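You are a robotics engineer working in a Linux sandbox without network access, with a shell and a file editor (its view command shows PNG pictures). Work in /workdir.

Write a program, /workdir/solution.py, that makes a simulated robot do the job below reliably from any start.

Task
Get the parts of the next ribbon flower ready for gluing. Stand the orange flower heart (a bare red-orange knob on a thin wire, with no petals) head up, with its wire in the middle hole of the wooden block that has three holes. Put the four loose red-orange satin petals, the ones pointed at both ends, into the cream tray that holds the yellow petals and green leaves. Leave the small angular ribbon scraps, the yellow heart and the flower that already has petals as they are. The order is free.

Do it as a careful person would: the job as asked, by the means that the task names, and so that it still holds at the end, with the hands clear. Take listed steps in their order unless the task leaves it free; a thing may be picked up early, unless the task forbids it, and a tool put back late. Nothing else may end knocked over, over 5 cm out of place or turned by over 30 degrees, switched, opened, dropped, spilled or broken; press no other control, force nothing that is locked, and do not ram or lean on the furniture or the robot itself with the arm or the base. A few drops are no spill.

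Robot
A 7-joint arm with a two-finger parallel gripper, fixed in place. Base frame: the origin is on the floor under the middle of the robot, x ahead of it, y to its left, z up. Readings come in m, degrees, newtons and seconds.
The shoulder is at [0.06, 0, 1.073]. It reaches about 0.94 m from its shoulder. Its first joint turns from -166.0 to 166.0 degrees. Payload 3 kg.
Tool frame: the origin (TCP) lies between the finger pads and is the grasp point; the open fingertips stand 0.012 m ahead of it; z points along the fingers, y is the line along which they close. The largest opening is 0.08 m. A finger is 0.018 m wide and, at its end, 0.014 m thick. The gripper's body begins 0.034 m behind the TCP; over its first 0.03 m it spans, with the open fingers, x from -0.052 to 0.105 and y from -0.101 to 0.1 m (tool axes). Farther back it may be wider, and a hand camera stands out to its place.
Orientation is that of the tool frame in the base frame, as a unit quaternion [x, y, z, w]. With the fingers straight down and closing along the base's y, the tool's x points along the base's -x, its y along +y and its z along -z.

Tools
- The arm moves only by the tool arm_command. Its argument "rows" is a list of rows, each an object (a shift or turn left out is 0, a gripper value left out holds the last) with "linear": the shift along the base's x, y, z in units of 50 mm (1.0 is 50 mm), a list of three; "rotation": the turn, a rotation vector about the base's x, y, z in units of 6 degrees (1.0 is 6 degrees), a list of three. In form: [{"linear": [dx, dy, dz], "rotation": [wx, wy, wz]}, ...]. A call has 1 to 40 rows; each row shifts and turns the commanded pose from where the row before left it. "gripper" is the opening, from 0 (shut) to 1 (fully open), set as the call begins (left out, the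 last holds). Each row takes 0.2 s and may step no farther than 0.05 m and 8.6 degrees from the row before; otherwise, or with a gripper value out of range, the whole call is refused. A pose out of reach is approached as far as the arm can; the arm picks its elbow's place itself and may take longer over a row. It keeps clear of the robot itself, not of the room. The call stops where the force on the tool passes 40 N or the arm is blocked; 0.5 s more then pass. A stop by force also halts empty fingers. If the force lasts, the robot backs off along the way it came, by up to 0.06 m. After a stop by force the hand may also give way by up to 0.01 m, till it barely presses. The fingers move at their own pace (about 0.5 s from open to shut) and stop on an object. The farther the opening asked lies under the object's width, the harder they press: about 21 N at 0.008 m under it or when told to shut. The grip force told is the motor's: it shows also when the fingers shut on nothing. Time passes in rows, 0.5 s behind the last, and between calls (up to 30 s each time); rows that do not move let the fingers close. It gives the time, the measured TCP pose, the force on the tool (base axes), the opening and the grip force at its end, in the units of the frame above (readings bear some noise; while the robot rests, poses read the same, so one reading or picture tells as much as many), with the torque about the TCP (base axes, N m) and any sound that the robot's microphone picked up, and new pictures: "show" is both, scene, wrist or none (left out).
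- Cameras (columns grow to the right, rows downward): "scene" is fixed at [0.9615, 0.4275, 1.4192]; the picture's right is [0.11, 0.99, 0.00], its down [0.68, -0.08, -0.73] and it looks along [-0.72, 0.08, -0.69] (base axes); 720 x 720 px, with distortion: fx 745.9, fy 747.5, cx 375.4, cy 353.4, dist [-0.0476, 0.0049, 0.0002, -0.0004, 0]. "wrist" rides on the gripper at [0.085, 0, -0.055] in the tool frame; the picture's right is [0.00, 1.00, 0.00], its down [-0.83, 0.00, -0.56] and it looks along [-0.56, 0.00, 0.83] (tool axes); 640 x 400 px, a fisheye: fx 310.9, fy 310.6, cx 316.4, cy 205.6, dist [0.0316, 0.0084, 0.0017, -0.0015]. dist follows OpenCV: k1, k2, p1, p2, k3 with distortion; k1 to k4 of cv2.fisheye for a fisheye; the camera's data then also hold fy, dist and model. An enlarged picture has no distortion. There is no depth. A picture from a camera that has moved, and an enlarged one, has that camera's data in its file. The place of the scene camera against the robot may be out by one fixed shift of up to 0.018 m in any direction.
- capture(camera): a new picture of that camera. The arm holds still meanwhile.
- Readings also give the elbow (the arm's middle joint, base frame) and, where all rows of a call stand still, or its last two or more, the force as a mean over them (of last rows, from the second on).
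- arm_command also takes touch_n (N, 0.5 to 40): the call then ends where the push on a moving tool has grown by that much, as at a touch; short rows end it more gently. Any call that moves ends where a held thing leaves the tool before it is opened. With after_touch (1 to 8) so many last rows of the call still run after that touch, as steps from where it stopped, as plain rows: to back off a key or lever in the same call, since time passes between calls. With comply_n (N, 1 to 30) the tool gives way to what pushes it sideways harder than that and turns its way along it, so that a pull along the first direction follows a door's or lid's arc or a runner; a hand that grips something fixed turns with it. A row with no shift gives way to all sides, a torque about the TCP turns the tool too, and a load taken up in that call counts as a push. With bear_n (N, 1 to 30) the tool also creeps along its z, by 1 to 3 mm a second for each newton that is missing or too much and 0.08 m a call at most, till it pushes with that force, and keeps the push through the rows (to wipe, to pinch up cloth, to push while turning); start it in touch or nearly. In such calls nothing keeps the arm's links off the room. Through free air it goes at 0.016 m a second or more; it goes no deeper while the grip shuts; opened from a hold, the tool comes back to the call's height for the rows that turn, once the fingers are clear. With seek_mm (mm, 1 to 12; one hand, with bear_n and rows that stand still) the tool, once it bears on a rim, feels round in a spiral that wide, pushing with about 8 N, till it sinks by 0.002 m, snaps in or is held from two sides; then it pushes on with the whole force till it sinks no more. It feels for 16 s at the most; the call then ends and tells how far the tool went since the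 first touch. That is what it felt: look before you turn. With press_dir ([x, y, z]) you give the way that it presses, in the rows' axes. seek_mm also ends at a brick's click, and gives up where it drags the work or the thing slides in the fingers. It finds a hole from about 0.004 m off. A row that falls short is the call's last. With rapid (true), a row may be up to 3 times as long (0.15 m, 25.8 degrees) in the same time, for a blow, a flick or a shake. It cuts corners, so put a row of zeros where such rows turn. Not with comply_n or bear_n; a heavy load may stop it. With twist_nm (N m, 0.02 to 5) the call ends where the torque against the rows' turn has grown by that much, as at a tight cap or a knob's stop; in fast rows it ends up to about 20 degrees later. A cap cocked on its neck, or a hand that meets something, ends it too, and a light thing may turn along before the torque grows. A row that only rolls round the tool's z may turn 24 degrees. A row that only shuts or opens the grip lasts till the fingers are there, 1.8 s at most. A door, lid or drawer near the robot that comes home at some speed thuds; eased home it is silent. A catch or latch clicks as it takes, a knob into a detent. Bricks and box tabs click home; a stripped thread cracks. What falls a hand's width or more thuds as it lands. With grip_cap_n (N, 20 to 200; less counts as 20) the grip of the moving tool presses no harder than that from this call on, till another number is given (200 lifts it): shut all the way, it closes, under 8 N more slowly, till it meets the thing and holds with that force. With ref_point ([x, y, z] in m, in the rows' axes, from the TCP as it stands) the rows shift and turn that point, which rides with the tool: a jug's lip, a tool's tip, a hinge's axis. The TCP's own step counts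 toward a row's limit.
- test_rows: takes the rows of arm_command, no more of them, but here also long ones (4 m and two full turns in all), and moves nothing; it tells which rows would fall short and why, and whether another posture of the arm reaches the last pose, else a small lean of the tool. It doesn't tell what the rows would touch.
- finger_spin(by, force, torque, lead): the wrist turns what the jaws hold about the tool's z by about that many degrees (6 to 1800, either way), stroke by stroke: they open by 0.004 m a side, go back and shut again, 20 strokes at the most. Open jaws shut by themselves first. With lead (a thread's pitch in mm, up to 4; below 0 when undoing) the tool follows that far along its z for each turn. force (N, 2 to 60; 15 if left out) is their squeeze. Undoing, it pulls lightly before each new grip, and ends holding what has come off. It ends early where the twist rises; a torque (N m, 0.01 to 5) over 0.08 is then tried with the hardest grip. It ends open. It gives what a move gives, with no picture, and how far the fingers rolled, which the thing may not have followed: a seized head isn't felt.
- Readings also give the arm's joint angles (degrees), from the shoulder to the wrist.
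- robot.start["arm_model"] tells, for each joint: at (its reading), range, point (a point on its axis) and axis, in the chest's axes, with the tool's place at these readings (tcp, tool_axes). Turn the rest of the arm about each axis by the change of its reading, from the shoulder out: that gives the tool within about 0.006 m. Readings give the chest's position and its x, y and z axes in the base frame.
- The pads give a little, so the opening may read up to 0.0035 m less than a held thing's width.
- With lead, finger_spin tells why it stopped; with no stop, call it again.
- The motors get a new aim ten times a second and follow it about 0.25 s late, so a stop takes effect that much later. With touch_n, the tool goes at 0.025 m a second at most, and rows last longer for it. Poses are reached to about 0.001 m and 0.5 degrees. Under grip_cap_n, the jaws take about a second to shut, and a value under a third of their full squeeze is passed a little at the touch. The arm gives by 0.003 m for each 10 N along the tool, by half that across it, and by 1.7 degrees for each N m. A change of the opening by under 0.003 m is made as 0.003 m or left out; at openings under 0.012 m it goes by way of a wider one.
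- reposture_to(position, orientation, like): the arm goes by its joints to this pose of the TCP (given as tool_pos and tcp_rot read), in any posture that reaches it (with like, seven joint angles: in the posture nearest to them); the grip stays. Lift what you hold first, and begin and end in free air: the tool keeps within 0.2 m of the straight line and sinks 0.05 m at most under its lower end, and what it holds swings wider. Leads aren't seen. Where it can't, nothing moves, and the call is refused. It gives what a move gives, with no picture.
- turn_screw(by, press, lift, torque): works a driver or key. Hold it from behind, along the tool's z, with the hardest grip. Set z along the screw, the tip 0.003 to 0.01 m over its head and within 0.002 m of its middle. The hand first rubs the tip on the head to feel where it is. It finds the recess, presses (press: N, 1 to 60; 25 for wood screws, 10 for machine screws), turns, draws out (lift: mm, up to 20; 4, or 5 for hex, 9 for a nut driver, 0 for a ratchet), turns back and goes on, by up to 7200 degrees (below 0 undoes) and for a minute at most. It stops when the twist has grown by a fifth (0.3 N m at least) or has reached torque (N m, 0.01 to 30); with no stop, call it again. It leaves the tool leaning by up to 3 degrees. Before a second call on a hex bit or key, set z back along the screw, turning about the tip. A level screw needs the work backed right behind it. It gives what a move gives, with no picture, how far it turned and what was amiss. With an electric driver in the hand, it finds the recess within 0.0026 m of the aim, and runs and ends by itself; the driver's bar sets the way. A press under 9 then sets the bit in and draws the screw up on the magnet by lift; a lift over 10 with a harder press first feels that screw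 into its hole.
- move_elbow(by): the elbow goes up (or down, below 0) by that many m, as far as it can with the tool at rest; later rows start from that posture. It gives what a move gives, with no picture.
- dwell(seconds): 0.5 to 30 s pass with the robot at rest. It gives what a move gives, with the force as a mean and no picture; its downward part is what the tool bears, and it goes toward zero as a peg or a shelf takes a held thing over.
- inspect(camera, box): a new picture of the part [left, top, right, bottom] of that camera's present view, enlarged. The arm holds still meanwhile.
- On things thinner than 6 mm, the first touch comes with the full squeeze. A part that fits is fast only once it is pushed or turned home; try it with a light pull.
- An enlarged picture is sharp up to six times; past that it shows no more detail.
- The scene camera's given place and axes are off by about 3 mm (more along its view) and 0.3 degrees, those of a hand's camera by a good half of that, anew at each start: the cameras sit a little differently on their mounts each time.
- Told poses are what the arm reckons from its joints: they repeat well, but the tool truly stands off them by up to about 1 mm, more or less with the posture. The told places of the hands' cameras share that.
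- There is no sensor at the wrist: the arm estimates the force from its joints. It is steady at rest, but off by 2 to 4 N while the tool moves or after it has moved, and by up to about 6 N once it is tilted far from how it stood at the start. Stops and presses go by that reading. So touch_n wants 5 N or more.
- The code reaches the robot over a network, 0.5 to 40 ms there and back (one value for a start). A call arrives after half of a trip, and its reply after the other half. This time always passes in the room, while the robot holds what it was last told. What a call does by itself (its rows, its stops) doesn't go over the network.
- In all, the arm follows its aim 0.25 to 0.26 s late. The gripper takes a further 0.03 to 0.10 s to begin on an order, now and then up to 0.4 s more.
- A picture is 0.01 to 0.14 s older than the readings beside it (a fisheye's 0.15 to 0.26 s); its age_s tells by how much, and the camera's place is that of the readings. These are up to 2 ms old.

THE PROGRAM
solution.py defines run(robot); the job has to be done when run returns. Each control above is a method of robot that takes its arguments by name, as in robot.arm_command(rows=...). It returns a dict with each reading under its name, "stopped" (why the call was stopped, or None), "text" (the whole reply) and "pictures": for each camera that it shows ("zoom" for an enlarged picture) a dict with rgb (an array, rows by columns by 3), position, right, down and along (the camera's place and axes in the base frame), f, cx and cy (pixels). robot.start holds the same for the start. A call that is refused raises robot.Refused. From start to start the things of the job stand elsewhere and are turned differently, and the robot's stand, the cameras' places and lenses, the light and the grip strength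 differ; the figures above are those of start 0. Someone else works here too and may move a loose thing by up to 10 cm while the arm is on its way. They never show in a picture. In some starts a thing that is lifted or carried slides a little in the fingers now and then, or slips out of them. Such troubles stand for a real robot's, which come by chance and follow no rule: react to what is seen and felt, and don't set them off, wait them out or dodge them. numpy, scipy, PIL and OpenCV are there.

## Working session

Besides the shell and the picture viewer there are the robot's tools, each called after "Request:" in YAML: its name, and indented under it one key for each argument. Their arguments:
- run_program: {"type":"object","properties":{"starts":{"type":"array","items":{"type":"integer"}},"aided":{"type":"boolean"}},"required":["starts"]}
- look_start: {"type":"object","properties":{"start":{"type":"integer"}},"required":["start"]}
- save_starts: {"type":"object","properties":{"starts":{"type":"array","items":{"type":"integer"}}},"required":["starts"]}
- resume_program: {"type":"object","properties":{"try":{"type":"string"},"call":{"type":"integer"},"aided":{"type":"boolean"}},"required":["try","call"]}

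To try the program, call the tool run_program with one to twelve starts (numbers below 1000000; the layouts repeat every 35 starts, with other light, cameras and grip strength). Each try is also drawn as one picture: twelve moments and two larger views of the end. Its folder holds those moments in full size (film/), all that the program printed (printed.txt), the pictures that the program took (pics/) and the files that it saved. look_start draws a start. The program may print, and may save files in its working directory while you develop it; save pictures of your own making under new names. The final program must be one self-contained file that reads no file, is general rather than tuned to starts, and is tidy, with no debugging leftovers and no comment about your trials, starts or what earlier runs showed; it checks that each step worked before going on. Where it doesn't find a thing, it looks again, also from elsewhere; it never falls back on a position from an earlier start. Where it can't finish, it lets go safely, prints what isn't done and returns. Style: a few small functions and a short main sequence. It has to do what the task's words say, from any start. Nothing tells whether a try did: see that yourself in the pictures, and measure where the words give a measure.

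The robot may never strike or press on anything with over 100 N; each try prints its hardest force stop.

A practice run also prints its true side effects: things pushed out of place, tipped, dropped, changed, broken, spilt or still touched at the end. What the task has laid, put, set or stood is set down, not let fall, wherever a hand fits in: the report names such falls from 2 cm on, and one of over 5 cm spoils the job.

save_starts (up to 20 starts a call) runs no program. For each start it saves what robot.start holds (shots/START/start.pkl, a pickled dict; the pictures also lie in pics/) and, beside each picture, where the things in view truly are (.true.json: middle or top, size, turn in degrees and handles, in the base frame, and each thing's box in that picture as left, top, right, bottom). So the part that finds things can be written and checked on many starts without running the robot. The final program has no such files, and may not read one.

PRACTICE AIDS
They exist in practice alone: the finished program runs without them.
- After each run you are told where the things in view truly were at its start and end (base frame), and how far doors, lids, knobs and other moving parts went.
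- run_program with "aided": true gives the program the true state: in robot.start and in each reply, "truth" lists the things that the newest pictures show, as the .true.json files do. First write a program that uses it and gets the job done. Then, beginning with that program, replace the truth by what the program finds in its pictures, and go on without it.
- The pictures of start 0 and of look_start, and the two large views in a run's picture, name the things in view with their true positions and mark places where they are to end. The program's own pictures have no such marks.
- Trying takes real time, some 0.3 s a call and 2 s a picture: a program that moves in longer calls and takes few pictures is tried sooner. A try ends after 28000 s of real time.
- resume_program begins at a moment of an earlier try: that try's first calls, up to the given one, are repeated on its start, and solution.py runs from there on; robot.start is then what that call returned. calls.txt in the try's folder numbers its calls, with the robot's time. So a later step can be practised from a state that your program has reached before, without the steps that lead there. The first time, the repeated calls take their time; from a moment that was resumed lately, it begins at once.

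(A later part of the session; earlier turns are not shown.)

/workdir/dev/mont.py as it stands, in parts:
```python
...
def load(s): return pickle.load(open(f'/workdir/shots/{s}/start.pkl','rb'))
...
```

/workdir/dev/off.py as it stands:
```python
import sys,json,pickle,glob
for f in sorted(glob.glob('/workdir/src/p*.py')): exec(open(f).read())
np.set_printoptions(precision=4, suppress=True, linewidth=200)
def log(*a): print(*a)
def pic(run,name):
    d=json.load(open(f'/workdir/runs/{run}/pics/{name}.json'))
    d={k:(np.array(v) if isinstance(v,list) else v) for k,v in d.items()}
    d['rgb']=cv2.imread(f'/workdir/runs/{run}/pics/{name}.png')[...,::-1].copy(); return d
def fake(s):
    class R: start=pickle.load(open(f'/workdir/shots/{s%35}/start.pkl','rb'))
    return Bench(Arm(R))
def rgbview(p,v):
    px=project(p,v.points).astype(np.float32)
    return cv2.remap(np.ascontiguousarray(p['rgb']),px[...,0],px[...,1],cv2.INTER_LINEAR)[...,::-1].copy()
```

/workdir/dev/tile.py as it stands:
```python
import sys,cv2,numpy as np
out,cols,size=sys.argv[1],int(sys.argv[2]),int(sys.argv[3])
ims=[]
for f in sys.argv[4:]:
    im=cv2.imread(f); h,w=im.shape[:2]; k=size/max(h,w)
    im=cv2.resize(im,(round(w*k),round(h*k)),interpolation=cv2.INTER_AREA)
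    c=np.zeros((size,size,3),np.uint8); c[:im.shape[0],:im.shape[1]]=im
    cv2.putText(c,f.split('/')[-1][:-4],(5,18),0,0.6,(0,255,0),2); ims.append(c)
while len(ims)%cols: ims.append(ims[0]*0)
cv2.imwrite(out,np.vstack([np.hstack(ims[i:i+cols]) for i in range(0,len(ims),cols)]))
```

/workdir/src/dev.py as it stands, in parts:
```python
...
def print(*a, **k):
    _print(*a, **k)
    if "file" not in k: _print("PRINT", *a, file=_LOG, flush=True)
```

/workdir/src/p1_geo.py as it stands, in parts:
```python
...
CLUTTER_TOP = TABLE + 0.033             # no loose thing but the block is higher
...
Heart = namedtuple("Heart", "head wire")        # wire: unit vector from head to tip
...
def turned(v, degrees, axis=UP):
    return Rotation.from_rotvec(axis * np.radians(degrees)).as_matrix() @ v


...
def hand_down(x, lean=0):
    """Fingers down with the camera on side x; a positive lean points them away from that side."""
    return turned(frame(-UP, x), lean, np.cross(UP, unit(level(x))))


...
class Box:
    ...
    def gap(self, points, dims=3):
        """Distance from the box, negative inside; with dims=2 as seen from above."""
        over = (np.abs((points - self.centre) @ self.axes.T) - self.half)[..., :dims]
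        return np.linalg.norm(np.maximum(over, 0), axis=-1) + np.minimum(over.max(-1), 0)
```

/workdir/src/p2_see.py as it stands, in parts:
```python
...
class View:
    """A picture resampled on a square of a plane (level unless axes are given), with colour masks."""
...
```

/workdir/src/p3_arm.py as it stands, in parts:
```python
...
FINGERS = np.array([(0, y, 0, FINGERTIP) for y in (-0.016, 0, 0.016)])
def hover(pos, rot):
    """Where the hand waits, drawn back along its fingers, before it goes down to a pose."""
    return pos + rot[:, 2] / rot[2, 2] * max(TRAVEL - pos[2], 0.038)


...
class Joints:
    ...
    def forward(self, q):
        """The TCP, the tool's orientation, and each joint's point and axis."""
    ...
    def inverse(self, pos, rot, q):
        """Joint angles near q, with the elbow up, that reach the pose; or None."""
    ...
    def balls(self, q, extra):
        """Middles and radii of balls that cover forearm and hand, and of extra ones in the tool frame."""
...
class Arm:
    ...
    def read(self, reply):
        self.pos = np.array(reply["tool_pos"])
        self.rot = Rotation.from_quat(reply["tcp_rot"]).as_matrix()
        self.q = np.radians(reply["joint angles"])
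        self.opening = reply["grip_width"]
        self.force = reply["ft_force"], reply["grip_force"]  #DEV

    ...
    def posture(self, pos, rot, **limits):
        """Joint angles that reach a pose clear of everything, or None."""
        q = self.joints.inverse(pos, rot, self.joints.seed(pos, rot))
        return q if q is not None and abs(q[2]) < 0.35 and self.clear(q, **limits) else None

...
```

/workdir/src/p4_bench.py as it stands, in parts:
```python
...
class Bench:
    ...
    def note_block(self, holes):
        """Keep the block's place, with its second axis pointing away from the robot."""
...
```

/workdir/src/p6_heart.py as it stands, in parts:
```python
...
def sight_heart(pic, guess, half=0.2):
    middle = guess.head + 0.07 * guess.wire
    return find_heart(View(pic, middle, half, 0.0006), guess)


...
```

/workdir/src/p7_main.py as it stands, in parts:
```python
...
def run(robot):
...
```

Request:
run_program:
  starts: [42,48,59,47,46,44]

```text
start 42: the program ran to its end; ended at 425 s after 260 calls; force stops 0; side effects: none; picture: runs/018_start42/film.png
truly, at the start (base frame, m): flower heart middle [0.361, 0.676, 0.775], turned -146.0 degrees; centre flower stand hole top [0.254, 0.509, 0.772], turned 45.0 degrees; ribbon petal middle [0.549, 0.654, 0.761], its own corners [[0.56, 0.658, 0.76], [0.543, 0.663, 0.761], [0.538, 0.652, 0.761], [0.557, 0.646, 0.761]], 100% lying open; petal tray top [0.449, 0.551, 0.764], turned -166.0 degrees; ribbon petal middle [0.524, 0.722, 0.762], its own corners [[0.513, 0.718, 0.762], [0.52, 0.713, 0.762], [0.543, 0.712, 0.76], [0.513, 0.735, 0.76]], 100% lying open; ribbon petal middle [0.505, 0.662, 0.762], its own corners [[0.496, 0.67, 0.761], [0.503, 0.653, 0.762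], [0.513, 0.659, 0.761], [0.507, 0.672, 0.761]], 100% lying open; ribbon petal middle [0.551, 0.688, 0.761], its own corners [[0.559, 0.694, 0.762], [0.545, 0.699, 0.761], [0.539, 0.684, 0.76], [0.552, 0.679, 0.76]], 100% lying open; sponge middle [0.725, 0.258, 0.776]; ribbon offcut middle [0.689, 0.338, 0.761], its own corners [[0.671, 0.334, 0.762], [0.688, 0.324, 0.762], [0.702, 0.345, 0.761], [0.695, 0.349, 0.761]], 100% lying open; ribbon petal middle [0.435, 0.498, 0.766], its own corners [[0.425, 0.493, 0.766], [0.446, 0.489, 0.765], [0.448, 0.502, 0.765], [0.425, 0.507, 0.764]], 100% lying open; ribbon petal middle [0.493, 0.506, 0.766], its own corners [[0.494, 0.517, 0.765], [0.479, 0.503, 0.765], [0.487, 0.494, 0.765], [0.506, 0.509, 0.764]], 100% lying open; ribbon petal middle [0.425, 0.532, 0.766], its own corners [[0.429, 0.542, 0.766], [0.411, 0.533, 0.765], [0.416, 0.521, 0.765], [0.438, 0.53, 0.765]], 100% lying open
truly, at the end (base frame, m): flower heart middle [0.253, 0.513, 0.864], turned 123.0 degrees; centre flower stand hole top [0.254, 0.509, 0.772], turned 45.0 degrees; ribbon petal middle [0.463, 0.506, 0.766], its own corners [[0.475, 0.502, 0.767], [0.457, 0.499, 0.767], [0.453, 0.508, 0.768], [0.473, 0.512, 0.769]], 95% lying open; petal tray top [0.449, 0.551, 0.764], turned -166.0 degrees; ribbon petal middle [0.482, 0.529, 0.768], its own corners [[0.474, 0.535, 0.765], [0.475, 0.527, 0.765], [0.486, 0.507, 0.767], [0.487, 0.545, 0.769]], 100% lying open; ribbon petal middle [0.426, 0.564, 0.768], its own corners [[0.419, 0.574, 0.765], [0.425, 0.556, 0.765], [0.432, 0.559, 0.766], [0.427, 0.573, 0.765]], 87% lying open; ribbon petal middle [0.46, 0.571, 0.768], its own corners [[0.452, 0.578, 0.766], [0.454, 0.563, 0.765], [0.467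, 0.562, 0.767], [0.466, 0.576, 0.765]], 93% lying open; sponge middle [0.725, 0.258, 0.776]; ribbon offcut middle [0.689, 0.338, 0.761], its own corners [[0.671, 0.334, 0.762], [0.688, 0.324, 0.762], [0.702, 0.345, 0.761], [0.695, 0.349, 0.761]], 100% lying open; ribbon petal middle [0.434, 0.498, 0.766], its own corners [[0.424, 0.492, 0.766], [0.445, 0.488, 0.765], [0.447, 0.501, 0.765], [0.423, 0.506, 0.764]], 100% lying open; ribbon petal middle [0.492, 0.507, 0.766], its own corners [[0.494, 0.518, 0.765], [0.479, 0.504, 0.765], [0.487, 0.495, 0.765], [0.506, 0.51, 0.764]], 100% lying open; ribbon petal middle [0.425, 0.532, 0.766], its own corners [[0.429, 0.542, 0.766], [0.411, 0.533, 0.765], [0.416, 0.521, 0.765], [0.438, 0.53, 0.765]], 100% lying open
Looking again: there is no clear route
Looking again: there is no clear route
Looking again: there is no clear route
Looking again: there is no clear route

start 48: the program ran to its end; ended at 354 s after 263 calls; force stops 1, the hardest at 40 N; side effects: none; picture: runs/018_start48/film.png
truly, at the start (base frame, m): flower heart middle [0.393, 0.563, 0.775], turned -141.0 degrees; centre flower stand hole top [0.29, 0.403, 0.772], turned 45.0 degrees; ribbon petal middle [0.584, 0.548, 0.761], its own corners [[0.596, 0.552, 0.76], [0.578, 0.557, 0.761], [0.573, 0.546, 0.761], [0.593, 0.54, 0.761]], 100% lying open; petal tray top [0.493, 0.448, 0.764], turned -160.0 degrees; ribbon petal middle [0.559, 0.616, 0.762], its own corners [[0.549, 0.611, 0.762], [0.555, 0.607, 0.762], [0.578, 0.606, 0.76], [0.549, 0.629, 0.76]], 100% lying open; ribbon petal middle [0.54, 0.556, 0.762], its own corners [[0.531, 0.564, 0.761], [0.538, 0.547, 0.762], [0.548, 0.553, 0.761], [0.542, 0.566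, 0.761]], 100% lying open; ribbon petal middle [0.586, 0.582, 0.761], its own corners [[0.595, 0.588, 0.762], [0.581, 0.593, 0.761], [0.574, 0.578, 0.76], [0.588, 0.573, 0.76]], 100% lying open; flower stand middle [0.29, 0.403, 0.785], turned 45.0 degrees; ribbon petal middle [0.485, 0.394, 0.766], its own corners [[0.475, 0.387, 0.766], [0.496, 0.386, 0.765], [0.497, 0.399, 0.765], [0.473, 0.402, 0.764]], 100% lying open
truly, at the end (base frame, m): flower heart middle [0.401, 0.599, 0.766], turned 138.0 degrees; centre flower stand hole top [0.29, 0.403, 0.772], turned 45.0 degrees; ribbon petal middle [0.507, 0.47, 0.768], its own corners [[0.516, 0.463, 0.766], [0.508, 0.479, 0.765], [0.499, 0.478, 0.766], [0.508, 0.459, 0.766]], 88% lying open; petal tray top [0.493, 0.448, 0.764], turned -160.0 degrees; ribbon petal middle [0.512, 0.409, 0.768], its own corners [[0.509, 0.4, 0.765], [0.516, 0.403, 0.765], [0.53, 0.421, 0.767], [0.495, 0.407, 0.767]], 100% lying open; ribbon petal middle [0.531, 0.434, 0.767], its own corners [[0.541, 0.441, 0.766], [0.523, 0.435, 0.765], [0.526, 0.428, 0.766], [0.54, 0.432, 0.765]], 92% lying open; ribbon petal middle [0.478, 0.453, 0.768], its own corners [[0.487, 0.449, 0.766], [0.482, 0.463, 0.765], [0.469, 0.461, 0.767], [0.474, 0.447, 0.764]], 96% lying open; flower stand middle [0.29, 0.403, 0.785], turned 45.0 degrees; ribbon petal middle [0.485, 0.394, 0.766], its own corners [[0.475, 0.387, 0.766], [0.496, 0.386, 0.765], [0.497, 0.399, 0.765], [0.473, 0.402, 0.764]], 100% lying open
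truly, parts that move: lamp head turns from 0 (shut) to 55 (open) degrees: 0 at the start, 0 to 0 on the way, 0 at the end
Looking again: there is no clear route
Looking again: there is no clear route
Looking again: there is no clear route
Looking again: there is no clear route
Looking again: there is no clear route
Looking again: there is no clear route
Looking again: there is no clear route
Looking again: there is no clear route
Looking again: there is no clear route
Looking again: there is no clear route
Looking again: there is no clear route
Looking again: there is no clear route
Looking again: there is no clear route
Looking again: there is no clear route
Not done: the heart does not stand in the middle hole.

start 59: the program ran to its end; ended at 654 s after 317 calls; force stops 0; side effects: none; picture: runs/018_start59/film.png
truly, at the start (base frame, m): flower heart middle [0.497, 0.564, 0.775], turned 153.0 degrees; centre flower stand hole top [0.219, 0.403, 0.772], turned 45.0 degrees; ribbon petal middle [0.513, 0.548, 0.761], its own corners [[0.525, 0.552, 0.76], [0.508, 0.556, 0.761], [0.503, 0.546, 0.761], [0.522, 0.54, 0.761]], 100% lying open; petal tray top [0.429, 0.427, 0.764], turned 132.0 degrees; ribbon petal middle [0.489, 0.615, 0.762], its own corners [[0.478, 0.611, 0.762], [0.485, 0.607, 0.762], [0.508, 0.606, 0.76], [0.478, 0.628, 0.76]], 100% lying open; ribbon petal middle [0.47, 0.556, 0.762], its own corners [[0.461, 0.564, 0.761], [0.468, 0.546, 0.762], [0.478, 0.552, 0.761], [0.472, 0.566, 0.761]], 100% lying open; ribbon petal middle [0.516, 0.582, 0.761], its own corners [[0.524, 0.588, 0.761], [0.51, 0.593, 0.76], [0.504, 0.578, 0.761], [0.517, 0.573, 0.761]], 100% lying open; flower stand middle [0.219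, 0.403, 0.785], turned 45.0 degrees; ribbon petal middle [0.376, 0.414, 0.766], its own corners [[0.366, 0.42, 0.766], [0.372, 0.4, 0.765], [0.385, 0.404, 0.765], [0.378, 0.428, 0.764]], 100% lying open; flower heart middle [0.189, 0.681, 0.766], turned 45.0 degrees; ribbon petal middle [0.4, 0.439, 0.766], its own corners [[0.411, 0.44, 0.766], [0.395, 0.452, 0.765], [0.387, 0.442, 0.765], [0.405, 0.427, 0.765]], 100% lying open; ribbon petal middle [0.41, 0.367, 0.766], its own corners [[0.42, 0.371, 0.765], [0.4, 0.378, 0.765], [0.396, 0.366, 0.765], [0.419, 0.357, 0.764]], 100% lying open; petal tray middle [0.429, 0.427, 0.768], turned 132.0 degrees; ribbon petal middle [0.436, 0.405, 0.766], its own corners [[0.422, 0.407, 0.765], [0.443, 0.394, 0.765], [0.45, 0.404, 0.765], [0.433, 0.416, 0.765]], 100% lying open; ribbon leaf middle [0.441, 0.486, 0.766], its own corners [[0.446, 0.501, 0.765], [0.426, 0.479, 0.765], [0.437, 0.47, 0.765], [0.456, 0.492, 0.765]], 100% lying open; ribbon leaf middle [0.465, 0.46, 0.766], its own corners [[0.471, 0.475, 0.765], [0.449, 0.456, 0.765], [0.459, 0.444, 0.765], [0.481, 0.464, 0.765]], 100% lying open
truly, at the end (base frame, m): flower heart middle [0.339, 0.561, 0.766], turned 118.0 degrees; centre flower stand hole top [0.219, 0.403, 0.772], turned 45.0 degrees; ribbon petal middle [0.431, 0.38, 0.767], its own corners [[0.44, 0.373, 0.766], [0.432, 0.389, 0.765], [0.423, 0.388, 0.766], [0.431, 0.369, 0.766]], 96% lying open; petal tray top [0.428, 0.427, 0.764], turned 132.0 degrees; ribbon petal middle [0.399, 0.393, 0.768], its own corners [[0.389, 0.395, 0.765], [0.393, 0.388, 0.765], [0.412, 0.376, 0.767], [0.395, 0.409, 0.767]], 100% lying open; ribbon petal middle [0.456, 0.425, 0.767], its own corners [[0.46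, 0.436, 0.765], [0.448, 0.421, 0.765], [0.455, 0.417, 0.765], [0.464, 0.429, 0.765]], 86% lying open; ribbon petal middle [0.432, 0.445, 0.768], its own corners [[0.433, 0.455, 0.766], [0.422, 0.445, 0.765], [0.428, 0.434, 0.768], [0.439, 0.443, 0.764]], 92% lying open; flower stand middle [0.219, 0.403, 0.785], turned 45.0 degrees; ribbon petal middle [0.376, 0.414, 0.766], its own corners [[0.366, 0.42, 0.766], [0.372, 0.4, 0.765], [0.385, 0.404, 0.765], [0.378, 0.428, 0.764]], 100% lying open; flower heart middle [0.189, 0.681, 0.766], turned 45.0 degrees; ribbon petal middle [0.4, 0.439, 0.766], its own corners [[0.411, 0.44, 0.766], [0.395, 0.452, 0.765], [0.386, 0.442, 0.765], [0.405, 0.427, 0.765]], 100% lying open; ribbon petal middle [0.41, 0.367, 0.766], its own corners [[0.42, 0.371, 0.765], [0.4, 0.378, 0.765], [0.396, 0.366, 0.765], [0.419, 0.357, 0.764]], 100% lying open; petal tray middle [0.428, 0.427, 0.768], turned 132.0 degrees; ribbon petal middle [0.436, 0.406, 0.766], its own corners [[0.422, 0.407, 0.765], [0.443, 0.394, 0.765], [0.45, 0.404, 0.765], [0.433, 0.416, 0.765]], 100% lying open; ribbon leaf middle [0.441, 0.486, 0.766], its own corners [[0.446, 0.502, 0.765], [0.426, 0.48, 0.765], [0.437, 0.47, 0.765], [0.456, 0.493, 0.765]], 100% lying open; ribbon leaf middle [0.465, 0.46, 0.766], its own corners [[0.471, 0.475, 0.765], [0.448, 0.456, 0.765], [0.459, 0.444, 0.765], [0.481, 0.464, 0.765]], 100% lying open
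Looking again: there is no clear route
Looking again: there is no clear route
Looking again: there is no clear route
Looking again: there is no clear route
Looking again: there is no clear route
Looking again: there is no clear route
Looking again: there is no clear route
Looking again: there is no clear route
Looking again: there is no clear route
Looking again: there is no clear route
Looking again: there is no clear route
Looking again: there is no clear route
Looking again: there is no clear route
Looking again: there is no clear route
Looking again: there is no clear route
Not done: the heart does not stand in the middle hole.

start 47: the program ran to its end; ended at 361 s after 210 calls; force stops 0; side effects: none; picture: runs/018_start47/film.png
truly, at the start (base frame, m): flower heart middle [0.704, 0.426, 0.781], turned 37.0 degrees; centre flower stand hole top [0.254, 0.509, 0.772], turned 45.0 degrees; ribbon petal middle [0.549, 0.654, 0.761], its own corners [[0.56, 0.658, 0.76], [0.543, 0.663, 0.761], [0.538, 0.652, 0.761], [0.557, 0.646, 0.761]], 100% lying open; petal tray top [0.57, 0.5, 0.764], turned 40.0 degrees; ribbon petal middle [0.524, 0.722, 0.762], its own corners [[0.513, 0.718, 0.762], [0.52, 0.713, 0.762], [0.543, 0.712, 0.76], [0.513, 0.735, 0.76]], 100% lying open; ribbon petal middle [0.505, 0.662, 0.762], its own corners [[0.496, 0.67, 0.761], [0.503, 0.653, 0.762], [0.513, 0.659, 0.761], [0.507, 0.672, 0.761]], 100% lying open; ribbon petal middle [0.551, 0.688, 0.761], its own corners [[0.559, 0.694, 0.762], [0.545, 0.699, 0.761], [0.539, 0.684, 0.76], [0.552, 0.679, 0.76]], 100% lying open; sponge middle [0.725, 0.258, 0.776]; ribbon offcut middle [0.689, 0.338, 0.761], its own corners [[0.671, 0.334, 0.762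], [0.688, 0.324, 0.762], [0.702, 0.345, 0.761], [0.695, 0.349, 0.761]], 100% lying open; ribbon leaf middle [0.575, 0.44, 0.766], its own corners [[0.588, 0.431, 0.764], [0.573, 0.456, 0.765], [0.561, 0.448, 0.767], [0.577, 0.424, 0.765]], 100% lying open; ribbon leaf middle [0.601, 0.462, 0.766], its own corners [[0.617, 0.456, 0.765], [0.598, 0.479, 0.765], [0.586, 0.469, 0.765], [0.605, 0.446, 0.765]], 100% lying open; ribbon petal middle [0.548, 0.494, 0.766], its own corners [[0.55, 0.507, 0.765], [0.537, 0.487, 0.765], [0.547, 0.48, 0.765], [0.559, 0.496, 0.765]], 100% lying open
truly, at the end (base frame, m): flower heart middle [0.258, 0.509, 0.864], turned -153.0 degrees; centre flower stand hole top [0.254, 0.509, 0.772], turned 45.0 degrees; ribbon petal middle [0.532, 0.527, 0.767], its own corners [[0.531, 0.515, 0.766], [0.541, 0.53, 0.765], [0.535, 0.538, 0.766], [0.522, 0.521, 0.766]], 93% lying open; petal tray top [0.57, 0.5, 0.764], turned 39.0 degrees; ribbon petal middle [0.555, 0.533, 0.768], its own corners [[0.565, 0.534, 0.764], [0.559, 0.539, 0.766], [0.538, 0.545, 0.77], [0.564, 0.518, 0.767]], 100% lying open; ribbon petal middle [0.603, 0.505, 0.767], its own corners [[0.594, 0.497, 0.765], [0.612, 0.505, 0.765], [0.607, 0.512, 0.765], [0.594, 0.506, 0.765]], 90% lying open; ribbon petal middle [0.568, 0.474, 0.769], its own corners [[0.577, 0.469, 0.767], [0.571, 0.483, 0.765], [0.56, 0.482, 0.768], [0.564, 0.469, 0.764]], 85% lying open; sponge middle [0.725, 0.258, 0.776]; ribbon offcut middle [0.689, 0.338, 0.761], its own corners [[0.671, 0.334, 0.762], [0.688, 0.324, 0.762], [0.702, 0.345, 0.761], [0.695, 0.349, 0.761]], 100% lying open; ribbon leaf middle [0.575, 0.44, 0.766], its own corners [[0.588, 0.431, 0.764], [0.573, 0.456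, 0.765], [0.561, 0.448, 0.767], [0.576, 0.424, 0.765]], 100% lying open; ribbon leaf middle [0.601, 0.462, 0.766], its own corners [[0.616, 0.455, 0.765], [0.598, 0.479, 0.765], [0.586, 0.469, 0.765], [0.605, 0.446, 0.765]], 100% lying open; ribbon petal middle [0.548, 0.494, 0.766], its own corners [[0.55, 0.507, 0.765], [0.537, 0.487, 0.765], [0.547, 0.48, 0.765], [0.559, 0.496, 0.765]], 100% lying open

start 46: the program ran to its end; ended at 552 s after 272 calls; force stops 0; side effects: none; picture: runs/018_start46/film.png
truly, at the start (base frame, m): flower heart middle [0.782, 0.398, 0.775], turned 93.0 degrees; centre flower stand hole top [0.255, 0.438, 0.772], turned 45.0 degrees; ribbon petal middle [0.549, 0.583, 0.761], its own corners [[0.561, 0.587, 0.76], [0.543, 0.592, 0.761], [0.538, 0.581, 0.761], [0.557, 0.575, 0.761]], 100% lying open; petal tray top [0.629, 0.389, 0.764], turned 72.0 degrees; ribbon petal middle [0.524, 0.651, 0.762], its own corners [[0.513, 0.647, 0.762], [0.52, 0.642, 0.762], [0.543, 0.642, 0.76], [0.514, 0.664, 0.76]], 100% lying open; ribbon petal middle [0.505, 0.591, 0.762], its own corners [[0.496, 0.599, 0.761], [0.503, 0.582, 0.762], [0.513, 0.588, 0.761], [0.507, 0.601, 0.761]], 100% lying open; ribbon petal middle [0.551, 0.617, 0.761], its own corners [[0.56, 0.623, 0.762], [0.546, 0.628, 0.761], [0.539, 0.613, 0.76], [0.552, 0.608, 0.76]], 100% lying open; flower stand middle [0.255, 0.438, 0.785], turned 45.0 degrees; flower heart middle [0.225, 0.716, 0.766], turned 45.0 degrees
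truly, at the end (base frame, m): flower heart middle [0.782, 0.398, 0.775], turned 93.0 degrees; centre flower stand hole top [0.255, 0.438, 0.772], turned 45.0 degrees; ribbon petal middle [0.644, 0.371, 0.767], its own corners [[0.652, 0.362, 0.767], [0.635, 0.368, 0.766], [0.635, 0.377, 0.769], [0.655, 0.371, 0.77]], 83% lying open; petal tray top [0.629, 0.389, 0.764], turned 72.0 degrees; ribbon petal middle [0.59, 0.37, 0.768], its own corners [[0.589, 0.36, 0.765], [0.595, 0.365, 0.765], [0.605, 0.386, 0.768], [0.575, 0.364, 0.769]], 93% lying open; ribbon petal middle [0.648, 0.397, 0.767], its own corners [[0.637, 0.397, 0.765], [0.654, 0.391, 0.765], [0.656, 0.399, 0.765], [0.642, 0.403, 0.765]], 88% lying open; ribbon petal middle [0.601, 0.401, 0.768], its own corners [[0.61, 0.404, 0.766], [0.597, 0.411, 0.765], [0.589, 0.399, 0.767], [0.602, 0.393, 0.764]], 97% lying open; flower stand middle [0.255, 0.438, 0.785], turned 45.0 degrees; flower heart middle [0.225, 0.716, 0.766], turned 45.0 degrees
truly, parts that move: lamp head turns from 0 (shut) to 55 (open) degrees: 0 at the start, 0 to 0 on the way, 0 at the end
Looking again: the heart is not to be seen
Looking again: the heart is not to be seen
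Looking again: the heart is not to be seen
Not done: the heart does not stand in the middle hole.

start 44: the program ran to its end; ended at 385 s after 239 calls; force stops 0; side effects: none; picture: runs/018_start44/film.png
truly, at the start (base frame, m): flower heart middle [0.497, 0.555, 0.775], turned -122.0 degrees; centre flower stand hole top [0.254, 0.509, 0.772], turned 45.0 degrees; ribbon petal middle [0.549, 0.654, 0.761], its own corners [[0.56, 0.658, 0.76], [0.543, 0.663, 0.761], [0.538, 0.652, 0.761], [0.557, 0.646, 0.761]], 100% lying open; petal tray top [0.628, 0.475, 0.764], turned -143.0 degrees; ribbon petal middle [0.524, 0.722, 0.762], its own corners [[0.513, 0.718, 0.762], [0.52, 0.713, 0.762], [0.543, 0.712, 0.76], [0.513, 0.735, 0.76]], 100% lying open; ribbon petal middle [0.505, 0.662, 0.762], its own corners [[0.496, 0.67, 0.761], [0.503, 0.653, 0.762], [0.513, 0.659, 0.761], [0.507, 0.672, 0.761]], 100% lying open; ribbon petal middle [0.551, 0.688, 0.761], its own corners [[0.559, 0.694, 0.762], [0.545, 0.699, 0.761], [0.539, 0.684, 0.76], [0.552, 0.679, 0.76]], 100% lying open
truly, at the end (base frame, m): flower heart middle [0.25, 0.511, 0.864], turned 24.0 degrees; centre flower stand hole top [0.254, 0.509, 0.772], turned 45.0 degrees; ribbon petal middle [0.659, 0.451, 0.767], its own corners [[0.67, 0.449, 0.766], [0.656, 0.46, 0.765], [0.648, 0.455, 0.766], [0.664, 0.441, 0.766]], 90% lying open; petal tray top [0.628, 0.476, 0.764], turned -143.0 degrees; ribbon petal middle [0.594, 0.466, 0.768], its own corners [[0.601, 0.474, 0.765], [0.593, 0.473, 0.764], [0.573, 0.463, 0.767], [0.61, 0.462, 0.769]], 98% lying open; ribbon petal middle [0.61, 0.479, 0.767], its own corners [[0.605, 0.49, 0.769], [0.618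, 0.476, 0.769], [0.611, 0.471, 0.768], [0.601, 0.482, 0.769]], 85% lying open; ribbon petal middle [0.634, 0.502, 0.768], its own corners [[0.643, 0.502, 0.766], [0.632, 0.512, 0.765], [0.622, 0.504, 0.767], [0.632, 0.494, 0.765]], 90% lying open
truly, parts that move: lamp head turns from 0 (shut) to 55 (open) degrees: 0 at the start, 0 to 0 on the way, 0 at the end
Looking again: the wire or the hole is not to be seen
```

```bash
cd /workdir; F='^(tray|areas|in tray|down|hold|held|spot|survey)'; grep -Ev "$F" runs/018_start48/log.txt | awk '/^heart/{p=1} p' | cut -c1-210 | head -44; echo; grep -Ev "$F" runs/018_start59/log.txt | awk '/^heart/{p=1} p' | cut -c1-210 | head -14; echo ...;  grep -Ev "$F" runs/018_start59/log.txt | grep -B12 -m1 PRINT | cut -c1-210
```

```text
heart Heart(head=array([0.3506, 0.636 , 0.7727]), wire=array([ 0.5039, -0.8627,  0.0431])) gap [ 0.3779 -0.647   0.0323] angle 24.529845484440003
grasp [0.3677 0.6066 0.7801] cost 3.51 serves False dist 0.03477898478085763 lean 0.0
travel [0.4471 0.4444 1.01  ] h 0 0 1 q [ 49.  11.   0. 114.   0.  55.  -0.]
berths 1092
travel [0.3677 0.6066 0.8181] h 0 0 1 q [ 63.  42.   0.  96.   0.  42. -57.]
hover offset 0.0003 shown 0.7666666666666667
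opening 0.0011
lay Heart(head=array([0.4443, 0.6729, 0.772 ]), wire=array([-0.5  , -0.866,  0.   ]))
travel [0.4274 0.6436 0.819 ] h 0 0 1 q [60. 52.  0. 76.  0. 51.  1.]
opening 0.0011
travel [0.3527 0.5944 0.9309] h 0 0 1 q [ 64.  23.  -1. 113.  -2.  28.   5.]
travel [0.422  0.5544 0.9309] h 0 0 1 q [ 56.  23.   0. 113.   1.  28.  -4.]
heart Heart(head=array([0.4417, 0.6721, 0.7723]), wire=array([-0.4963, -0.8665, -0.0527])) gap [0.0148 0.0259 0.0016] angle 22.453473618581366
grasp [0.4248 0.6427 0.7765] cost 0.51 serves True dist 0.03421630766347377 lean 0.0
PRINT Looking again: there is no clear route
travel [0.3505 0.5934 0.9282] h 0 0 1 q [ 65.  23.  -1. 114.  -2.  28.   5.]
travel [0.4199 0.5536 0.9282] h 0 0 1 q [ 56.  23.   1. 114.   1.  28.  -5.]
heart Heart(head=array([0.4417, 0.6724, 0.7722]), wire=array([-0.4961, -0.8667, -0.0513])) gap [0.0945 0.1651 0.0098] angle 22.763260313977117
grasp [0.4248 0.6429 0.7765] cost 0.51 serves True dist 0.03422282470973764 lean 0.0
PRINT Looking again: there is no clear route
travel [0.3505 0.5936 0.9283] h 0 0 1 q [ 65.  23.  -1. 114.  -2.  28.   5.]
travel [0.4199 0.5538 0.9283] h 0 0 1 q [ 56.  23.   1. 114.   1.  28.  -5.]
heart Heart(head=array([0.4413, 0.6716, 0.7731]), wire=array([-0.4961, -0.8667, -0.052 ])) gap [-0.0191 -0.0334 -0.002 ] angle 22.71136920664433
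grasp [0.4245 0.6421 0.7774] cost 0.51 serves True dist 0.034216873984153295 lean 0.0
PRINT Looking again: there is no clear route
travel [0.3501 0.5928 0.9292] h 0 0 1 q [ 65.  23.  -1. 114.  -2.  28.   5.]
travel [0.4196 0.5531 0.9292] h 0 0 1 q [ 56.  23.   1. 114.   1.  28.  -5.]
heart Heart(head=array([0.4418, 0.6725, 0.7721]), wire=array([-0.496 , -0.8667, -0.0524])) gap [-0.0017 -0.003  -0.0002] angle 22.5360387376817
grasp [0.425  0.6431 0.7765] cost 0.51 serves True dist 0.03424232919357276 lean 0.0
PRINT Looking again: there is no clear route
travel [0.4813 0.438  0.933 ] h 0 0 1 q [ 46.  20.   0. 114.   0.  47.  -0.]
travel [0.3926 0.1011 1.0821] h 0 0 1 q [ 17. -37.   0. 152.   0.  65.  17.]
travel [0.3506 0.5937 0.9281] h 0 0 1 q [ 65.  23.  -1. 114.  -2.  28.   5.]
travel [0.4201 0.554  0.9281] h 0 0 1 q [ 56.  23.   1. 114.   1.  28.  -5.]
heart Heart(head=array([0.4417, 0.6724, 0.7725]), wire=array([-0.4963, -0.8664, -0.0554])) gap [0.2039 0.356  0.0228] angle 22.731593788150896
grasp [0.4248 0.643  0.7766] cost 0.51 serves True dist 0.03419644045056842 lean 0.0
PRINT Looking again: there is no clear route
travel [0.3505 0.5936 0.9283] h 0 0 1 q [ 65.  23.  -1. 114.  -2.  28.   5.]
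travel [0.4199 0.5539 0.9283] h 0 0 1 q [ 56.  23.   1. 114.   1.  28.  -5.]
heart Heart(head=array([0.4416, 0.6723, 0.7724]), wire=array([-0.4961, -0.8667, -0.0521])) gap [-0.0819 -0.1431 -0.0086] angle 22.931699245555055
grasp [0.4248 0.6428 0.7766] cost 0.51 serves True dist 0.034215898635446766 lean 0.0
PRINT Looking again: there is no clear route
travel [0.3504 0.5935 0.9284] h 0 0 1 q [ 65.  23.  -1. 114.  -2.  28.   5.]
travel [0.4199 0.5537 0.9284] h 0 0 1 q [ 56.  23.   1. 114.   1.  28.  -5.]

heart Heart(head=array([0.5449, 0.6307, 0.7722]), wire=array([-0.5909, -0.8057,  0.0405])) gap [ 2.2275  3.0375 -0.1527] angle 26.72812500661271
grasp [0.5248 0.6033 0.7796] cost 0.63 serves True dist 0.03476389000289175 lean 0.0
travel [0.3798 0.4402 1.01  ] h 0 0 1 q [ 54.   3.  -0. 124.  -0.  53.  -0.]
berths 1119
travel [0.5248 0.6033 0.8176] h 0 0 1 q [  52.   57.   -0.   67.   -0.   55. -181.]
hover offset 0.0005 shown 0.9333333333333333
opening 0.0014
lay Heart(head=array([0.4022, 0.6151, 0.772 ]), wire=array([-0.766 , -0.6428,  0.    ]))
travel [0.376 0.593 0.818] h 0 0 1 q [  62.   41.    0.   98.    0.   42. -158.]
opening 0.0014
travel [0.1643 0.45   1.019 ] h 0 0 1 q [ 77. -11.  -0. 139.  -0.  52.  77.]
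travel [0.4185 0.4169 0.933 ] h 0 0 1 q [ 49.  11.  -0. 126.  -0.  42.  -0.]
travel [0.5105 0.5786 0.867 ] h 0 0 1 q [52. 46. -0. 80. -0. 54. 34.]
travel [0.4857 0.6161 0.813 ] h 0 0.45 1 q [55. 55. -0. 73. -0. 53. 86.]
...
travel [0.5059 0.5614 0.867 ] h 0 0 1 q [52. 43. -0. 85. -0. 52. -0.]
travel [0.4684 0.5564 0.813 ] h 0 0 1 q [ 54.  44.  -0.  93.  -0.  43. -62.]
travel [0.4563 0.4248 0.82  ] h 0 0 1 q [ 47.  28.  -0. 120.  -0.  31.  -9.]
travel [0.4189 0.4161 0.933 ] h 0 0 1 q [ 49.  11.  -0. 127.  -0.  42.  -0.]
travel [0.6739 0.4727 0.867 ] h 0 0 1 q [38. 56. -0. 62. -0. 62. -0.]
travel [0.515  0.5566 0.813 ] h 0 0 1 q [51. 49. -0. 84. -0. 47. 63.]
travel [0.4319 0.3819 0.82  ] h 0 0 1 q [ 46.  23.  -0. 130.  -0.  27. 109.]
travel [0.4195 0.4168 0.933 ] h 0 0 1 q [ 49.  11.  -0. 126.  -0.  43.  -0.]
travel [0.2908 0.568  0.9289] h 0 0 1 q [ 72.  17.  -4. 123. -12.  27.  37.]
travel [0.3883 0.5478 0.905 ] h 0 0 1 q [  59.   27.   -0.  107.   -0.   46. -163.]
heart Heart(head=array([0.4015, 0.613 , 0.772 ]), wire=array([-0.7707, -0.6346, -0.0584])) gap [2.3173 1.908  0.1757] angle 21.29971216954466
grasp [0.3753 0.5914 0.7765] cost 0.51 serves True dist 0.03423343754034656 lean 0.0
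PRINT Looking again: there is no clear route
```

```bash
cd /workdir && F='^(tray|areas|in tray|down|hold|held|spot)'; grep -Ev "$F" runs/018_start46/log.txt | grep -B32 -m1 PRINT | cut -c1-170 | grep -v "^travel" ; echo; grep -Ev "$F" runs/018_start42/log.txt | grep -B5 -A1 PRINT | cut -c1-170 | head -30; echo;  grep -Ev "$F" runs/018_start44/log.txt | grep -B8 -A1 PRINT | cut -c1-220 | head -30
```

```text
survey tray [0.6283 0.3914 0.768 ] heart Heart(head=array([0.8613, 0.3931, 0.77  ]), wire=array([-0.9918,  0.1281,  0.    ])) leads [[0.505, 0.593, 0.762], [0.55, 0.585, 
slide [0.5228 0.6534 0.762 ] by [-0.005 -0.015  0.   ] lean 4 least 0.0731 cost 0.016
survey tray [0.6283 0.3902 0.768 ] heart Heart(head=array([0.8613, 0.3932, 0.77  ]), wire=array([-0.9918,  0.1275,  0.    ])) leads []
survey tray [0.6283 0.3915 0.768 ] heart Heart(head=array([0.8614, 0.3931, 0.77  ]), wire=array([-0.9918,  0.1281,  0.    ])) leads []
PRINT Looking again: the heart is not to be seen

opening 0.0011
lay Heart(head=array([0.4101, 0.7214, 0.772 ]), wire=array([-0.766 , -0.6428,  0.    ]))
travel [0.3846 0.7002 0.8188] h 0 0 1 q [65. 60. -0. 62. -0. 58. 25.]
opening 0.0011
stopped stopped in row 11: the force on the tool changed by as much as was asked; the commanded pose now lies on the row's line, as far along as the tool got [0.1, 1.2, 1
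PRINT Looking again: there is no clear route
PRINT Looking again: there is no clear route
PRINT Looking again: there is no clear route
PRINT Looking again: there is no clear route
travel [0.4408 0.538  0.933 ] h 0 0 1 q [ 55.  28.   0. 101.   0.  51.   0.]

opening 0.0015
heading (np.float64(0.45312679204547474), -65, np.float64(53.20309811931788), np.float64(0.04271880923240676))
travel [0.2492 0.5091 0.983 ] h 0 0 1 q [ 87.  20.   5. 130. -94.  93. -30.]
opening 0.0015
wire Heart(head=array([0.2575, 0.5082, 1.0162]), wire=array([-0.0009, -0.0073, -1.    ])) tip [0.2573 0.507  0.8458] len 0.1704000000000008 hole [0.2551 0.5097 0.81  ]
aim miss [ 2.2893 -2.6745 36.9854] tilt 0.4203796056605982
opening 0.0015
wire Heart(head=array([0.2546, 0.5094, 0.9885]), wire=array([ 0.0046,  0.    , -1.    ])) tip [0.2554 0.5094 0.8179] len 0.17060000000000078 hole False
PRINT Looking again: the wire or the hole is not to be seen
travel [0.4625 0.5855 0.8185] h 0.2 0 1 q [55. 47.  0. 87.  0. 47. 96.]
```

```bash
cd /workdir && grep -B6 -A3 -n stopped runs/018_start48/log.txt | cut -c1-260; cat > dev/t_route.py <<'EOF'
exec(open('/workdir/dev/off.py').read())
def setup(s,hole,qdeg):
    b=fake(s); a=b.arm
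    ax=turned(X,135); b.note_block(np.array([hole-0.075*ax,hole,hole+0.075*ax]))
    a.q=np.radians(qdeg); a.pos,a.rot=a.joints.forward(a.q)[:2]; a.aim=a.pos,a.rot
    return b,a
def why(a,q,working=False):
    extra = FINGERS[:0] if working else FINGERS
    m,r=a.joints.balls(q,extra)
    return {k:(round((bx.gap(m)-r).min(),3),int((bx.gap(m)-r).argmin())) for k,bx in a.obstacles.items()}, round((m[:,2]-r).min()-CLUTTER_TOP,3)
if __name__=='__main__':
    b,a=setup(13,np.array([0.29,0.403,0.81]),[56,23,0,113,1,28,-4])
    print(np.degrees(a.joints.low),np.degrees(a.joints.high)); print(a.obstacles['lamp'].centre)
    wire=np.array([-0.4963,-0.8665,-0.0527]); rot=hand_down(-wire); pos=hover(np.array([0.4248,0.6427,0.7765]),rot)
    g=a.posture(pos,rot); print(np.degrees(g),why(a,g), 'start',why(a,a.q))
    for t in np.linspace(0,1,11):
        q=a.q+(g-a.q)*t; p=a.pos+(pos-a.pos)*t
        q2=a.joints.inverse(p,a.joints.forward(q)[1],q); print(t.round(1), None if q2 is None else (np.degrees(q2).round(),why(a,q2)))
EOF
python3 dev/t_route.py
```

```text
50-travel [0.5475 0.5676 0.867 ] h 0 0 1 q [49. 50. -0. 74.  0. 57. -0.]
51-slide [0.5392 0.5577 0.762 ] by [0.02  0.005 0.   ] lean 0 least 0.0097 cost 0.021
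52-travel [0.5392 0.5577 0.813 ] h 0 0 1 q [  49.   52.    0.   78.    0.   50. -156.]
53-travel [0.5678 0.5724 0.867 ] h 0 0 1 q [48. 54. -0. 66.  0. 60. -0.]
54-travel [0.5591 0.5629 0.813 ] h 0 0 1 q [ 48.  56.   0.  71.   0.  53. -68.]
55-down [-0.4323  0.2616 -2.    ] width 0.0145 0.0192
56:stopped stopped in row 1: the force on the tool passed its limit at 40 N (the readings are from after the stop); the commanded pose is now the measured one [0.8, 2.1, 0.5]
57-hold 0.0067 ([0.8, 2.1, 0.5], 0.1)
58-held 0.48
59-spot [0.5344 0.4346 0.782 ] cost 0.11
[-157.  -92. -157.   36. -157.  -26. -202.] [157.  92. 157. 167. 157. 172. 112.]
[0.4774 0.7417 1.305 ]
[  60.4159   52.5011   -0.001    76.6162    0.0007   50.8826 -179.7895] ({'block': (np.float64(0.172), 18), 'lamp': (np.float64(0.005), 21)}, np.float64(0.008)) start ({'block': (np.float64(0.146), 16), 'lamp': (np.float64(0.035), 19)}, np.float64(0.131))
0.0 (array([ 56.,  23.,   0., 113.,   1.,  28.,  -4.]), ({'block': (np.float64(0.146), 16), 'lamp': (np.float64(0.035), 19)}, np.float64(0.131)))
0.1 (array([ 56.,  26.,   0., 110.,   1.,  30., -22.]), ({'block': (np.float64(0.146), 16), 'lamp': (np.float64(0.032), 19)}, np.float64(0.117)))
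0.2 (array([ 57.,  28.,   0., 107.,   1.,  32., -39.]), ({'block': (np.float64(0.152), 15), 'lamp': (np.float64(0.031), 19)}, np.float64(0.104)))
0.3 (array([ 57.,  31.,   0., 104.,   1.,  33., -57.]), ({'block': (np.float64(0.138), 15), 'lamp': (np.float64(0.032), 20)}, np.float64(0.091)))
0.4 (array([ 58.,  34.,   0., 101.,   1.,  36., -74.]), ({'block': (np.float64(0.13), 15), 'lamp': (np.float64(0.026), 20)}, np.float64(0.079)))
0.5 (array([ 58.,  36.,   0.,  98.,   0.,  38., -92.]), ({'block': (np.float64(0.129), 15), 'lamp': (np.float64(0.016), 21)}, np.float64(0.067)))
0.6 (array([  59.,   39.,    0.,   94.,    0.,   40., -109.]), ({'block': (np.float64(0.134), 15), 'lamp': (np.float64(0.004), 21)}, np.float64(0.055)))
0.7 (array([  59.,   42.,    0.,   90.,    0.,   42., -127.]), ({'block': (np.float64(0.148), 15), 'lamp': (np.float64(-0.006), 21)}, np.float64(0.043)))
0.8 (array([  60.,   46.,    0.,   86.,    0.,   45., -145.]), ({'block': (np.float64(0.167), 15), 'lamp': (np.float64(-0.009), 21)}, np.float64(0.032)))
0.9 (array([  60.,   49.,    0.,   82.,    0.,   48., -162.]), ({'block': (np.float64(0.168), 18), 'lamp': (np.float64(-0.005), 21)}, np.float64(0.02)))
1.0 (array([  60.,   53.,   -0.,   77.,    0.,   51., -180.]), ({'block': (np.float64(0.172), 18), 'lamp': (np.float64(0.005), 21)}, np.float64(0.008)))
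```

```bash
cd /workdir && python3 - <<'EOF'
import glob,json,cv2,os
fs=[]
for f in sorted(glob.glob('runs/018_start48/pics/*_zoom.json')):
    d=json.load(open(f)); 
    if d['position'][2]<0.9: fs.append(f[:-4]+'png')
g=sorted(glob.glob('runs/018_start46/pics/*_wrist.png'))
import subprocess
# wrist pictures of start 46 right after the tray was filled
print(len(fs),[os.path.basename(x) for x in g][20:45])
subprocess.run(['python3','dev/tile.py','/tmp/a.png','6','260']+fs[:18])
EOF
grep -n "travel" runs/018_start46/log.txt | sed -n 20,30p | cut -c1-120
```

```text
16 ['110_wrist.png', '122_wrist.png', '124_wrist.png', '127_wrist.png', '132_wrist.png', '143_wrist.png', '146_wrist.png', '156_wrist.png', '158_wrist.png', '160_wrist.png', '173_wrist.png', '175_wrist.png', '189_wrist.png', '202_wrist.png', '204_wrist.png', '206_wrist.png', '209_wrist.png', '212_wrist.png', '218_wrist.png', '235_wrist.png', '248_wrist.png', '255_wrist.png', '257_wrist.png', '259_wrist.png', '263_wrist.png']
54:travel [0.5042 0.6405 0.867 ] h 0 0 1 q [ 55.  58.   0.  59.  -0.  63. -69.]
55:travel [0.5176 0.638  0.813 ] h 0 0 1 q [ 54.  65.  -0.  54.  -0.  61. -96.]
60:travel [0.5909 0.3688 0.82  ] h 0 0 1 q [  35.   37.   -0.  105.   -0.   38. -187.]
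63:travel [0.6196 0.3814 0.933 ] h 0 0 1 q [34. 31. -0. 96. -0. 53.  0.]
67:travel [0.7487 0.4057 0.905 ] h 0 0 1 q [  31.   63.    0.   43.   -0.   74. -142.]
68:travel [0.0557 0.5035 1.0675] h 0 0 1 q [ 90.  -7.  -0. 127.  -0.  60.  90.]
70:travel [0.7487 0.4057 0.905 ] h 0 0 1 q [  31.   63.    0.   43.   -0.   74. -142.]
71:travel [0.0557 0.5035 1.0675] h 0 0 1 q [ 90.  -7.  -0. 127.  -0.  60.  90.]
73:travel [0.7487 0.4056 0.905 ] h 0 0 1 q [  31.   63.    0.   43.   -0.   74. -142.]
74:travel [0.4406 0.4362 0.997 ] h 0 0 1 q [ 49.  10.  -0. 117.  -0.  53.   0.]
75:travel [0.5764 0.2619 0.997 ] h 0 0 1 q [ 27.  10.  -0. 117.  -0.  53.   0.]
```

View /tmp/a.png

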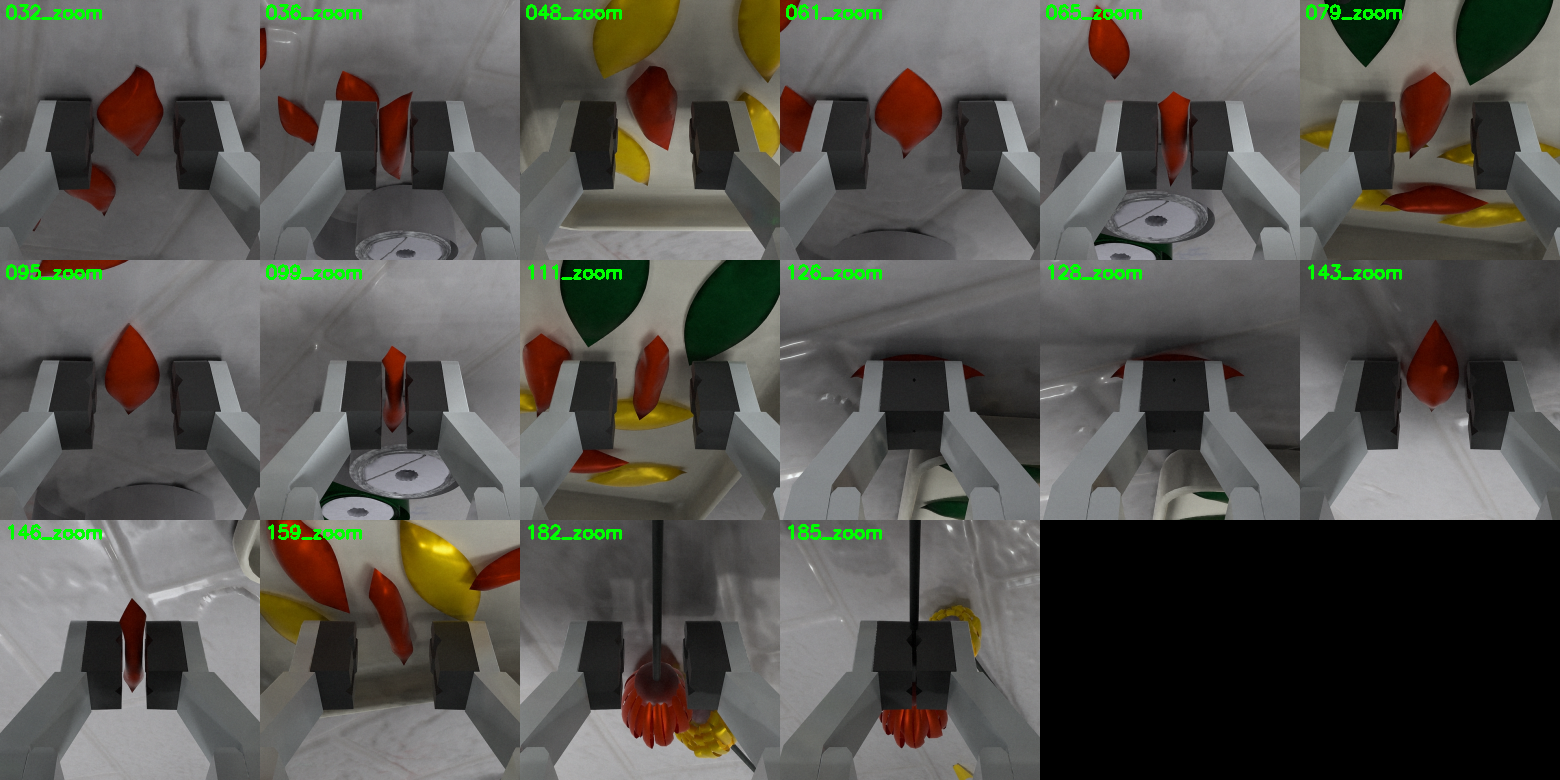

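```bash
cd /workdir && cat > dev/t3.py <<'EOF'
exec(open('/workdir/dev/off.py').read())
g=Heart(np.array([0.8613,0.3931,0.77]),np.array([-0.9918,0.1281,0]))
ims=[]
for n in ['173_wrist','175_wrist']:
    p=pic('018_start46',n); print(n,p['position'],sight_heart(p,g))
    v=View(p,g.head+0.07*g.wire,0.2,0.001); ims.append(np.hstack([p['rgb'][...,::-1],cv2.resize(rgbview(p,v),(400,400))]))
cv2.imwrite('/tmp/a.png',np.vstack(ims))
EOF
python3 dev/t3.py
```

```text
173_wrist [0.5507 0.3353 0.9893] Heart(head=array([0.872 , 0.3904, 0.77  ]), wire=array([-0.9923,  0.1235,  0.    ]))
175_wrist [0.8342 0.3954 0.9607] None
```

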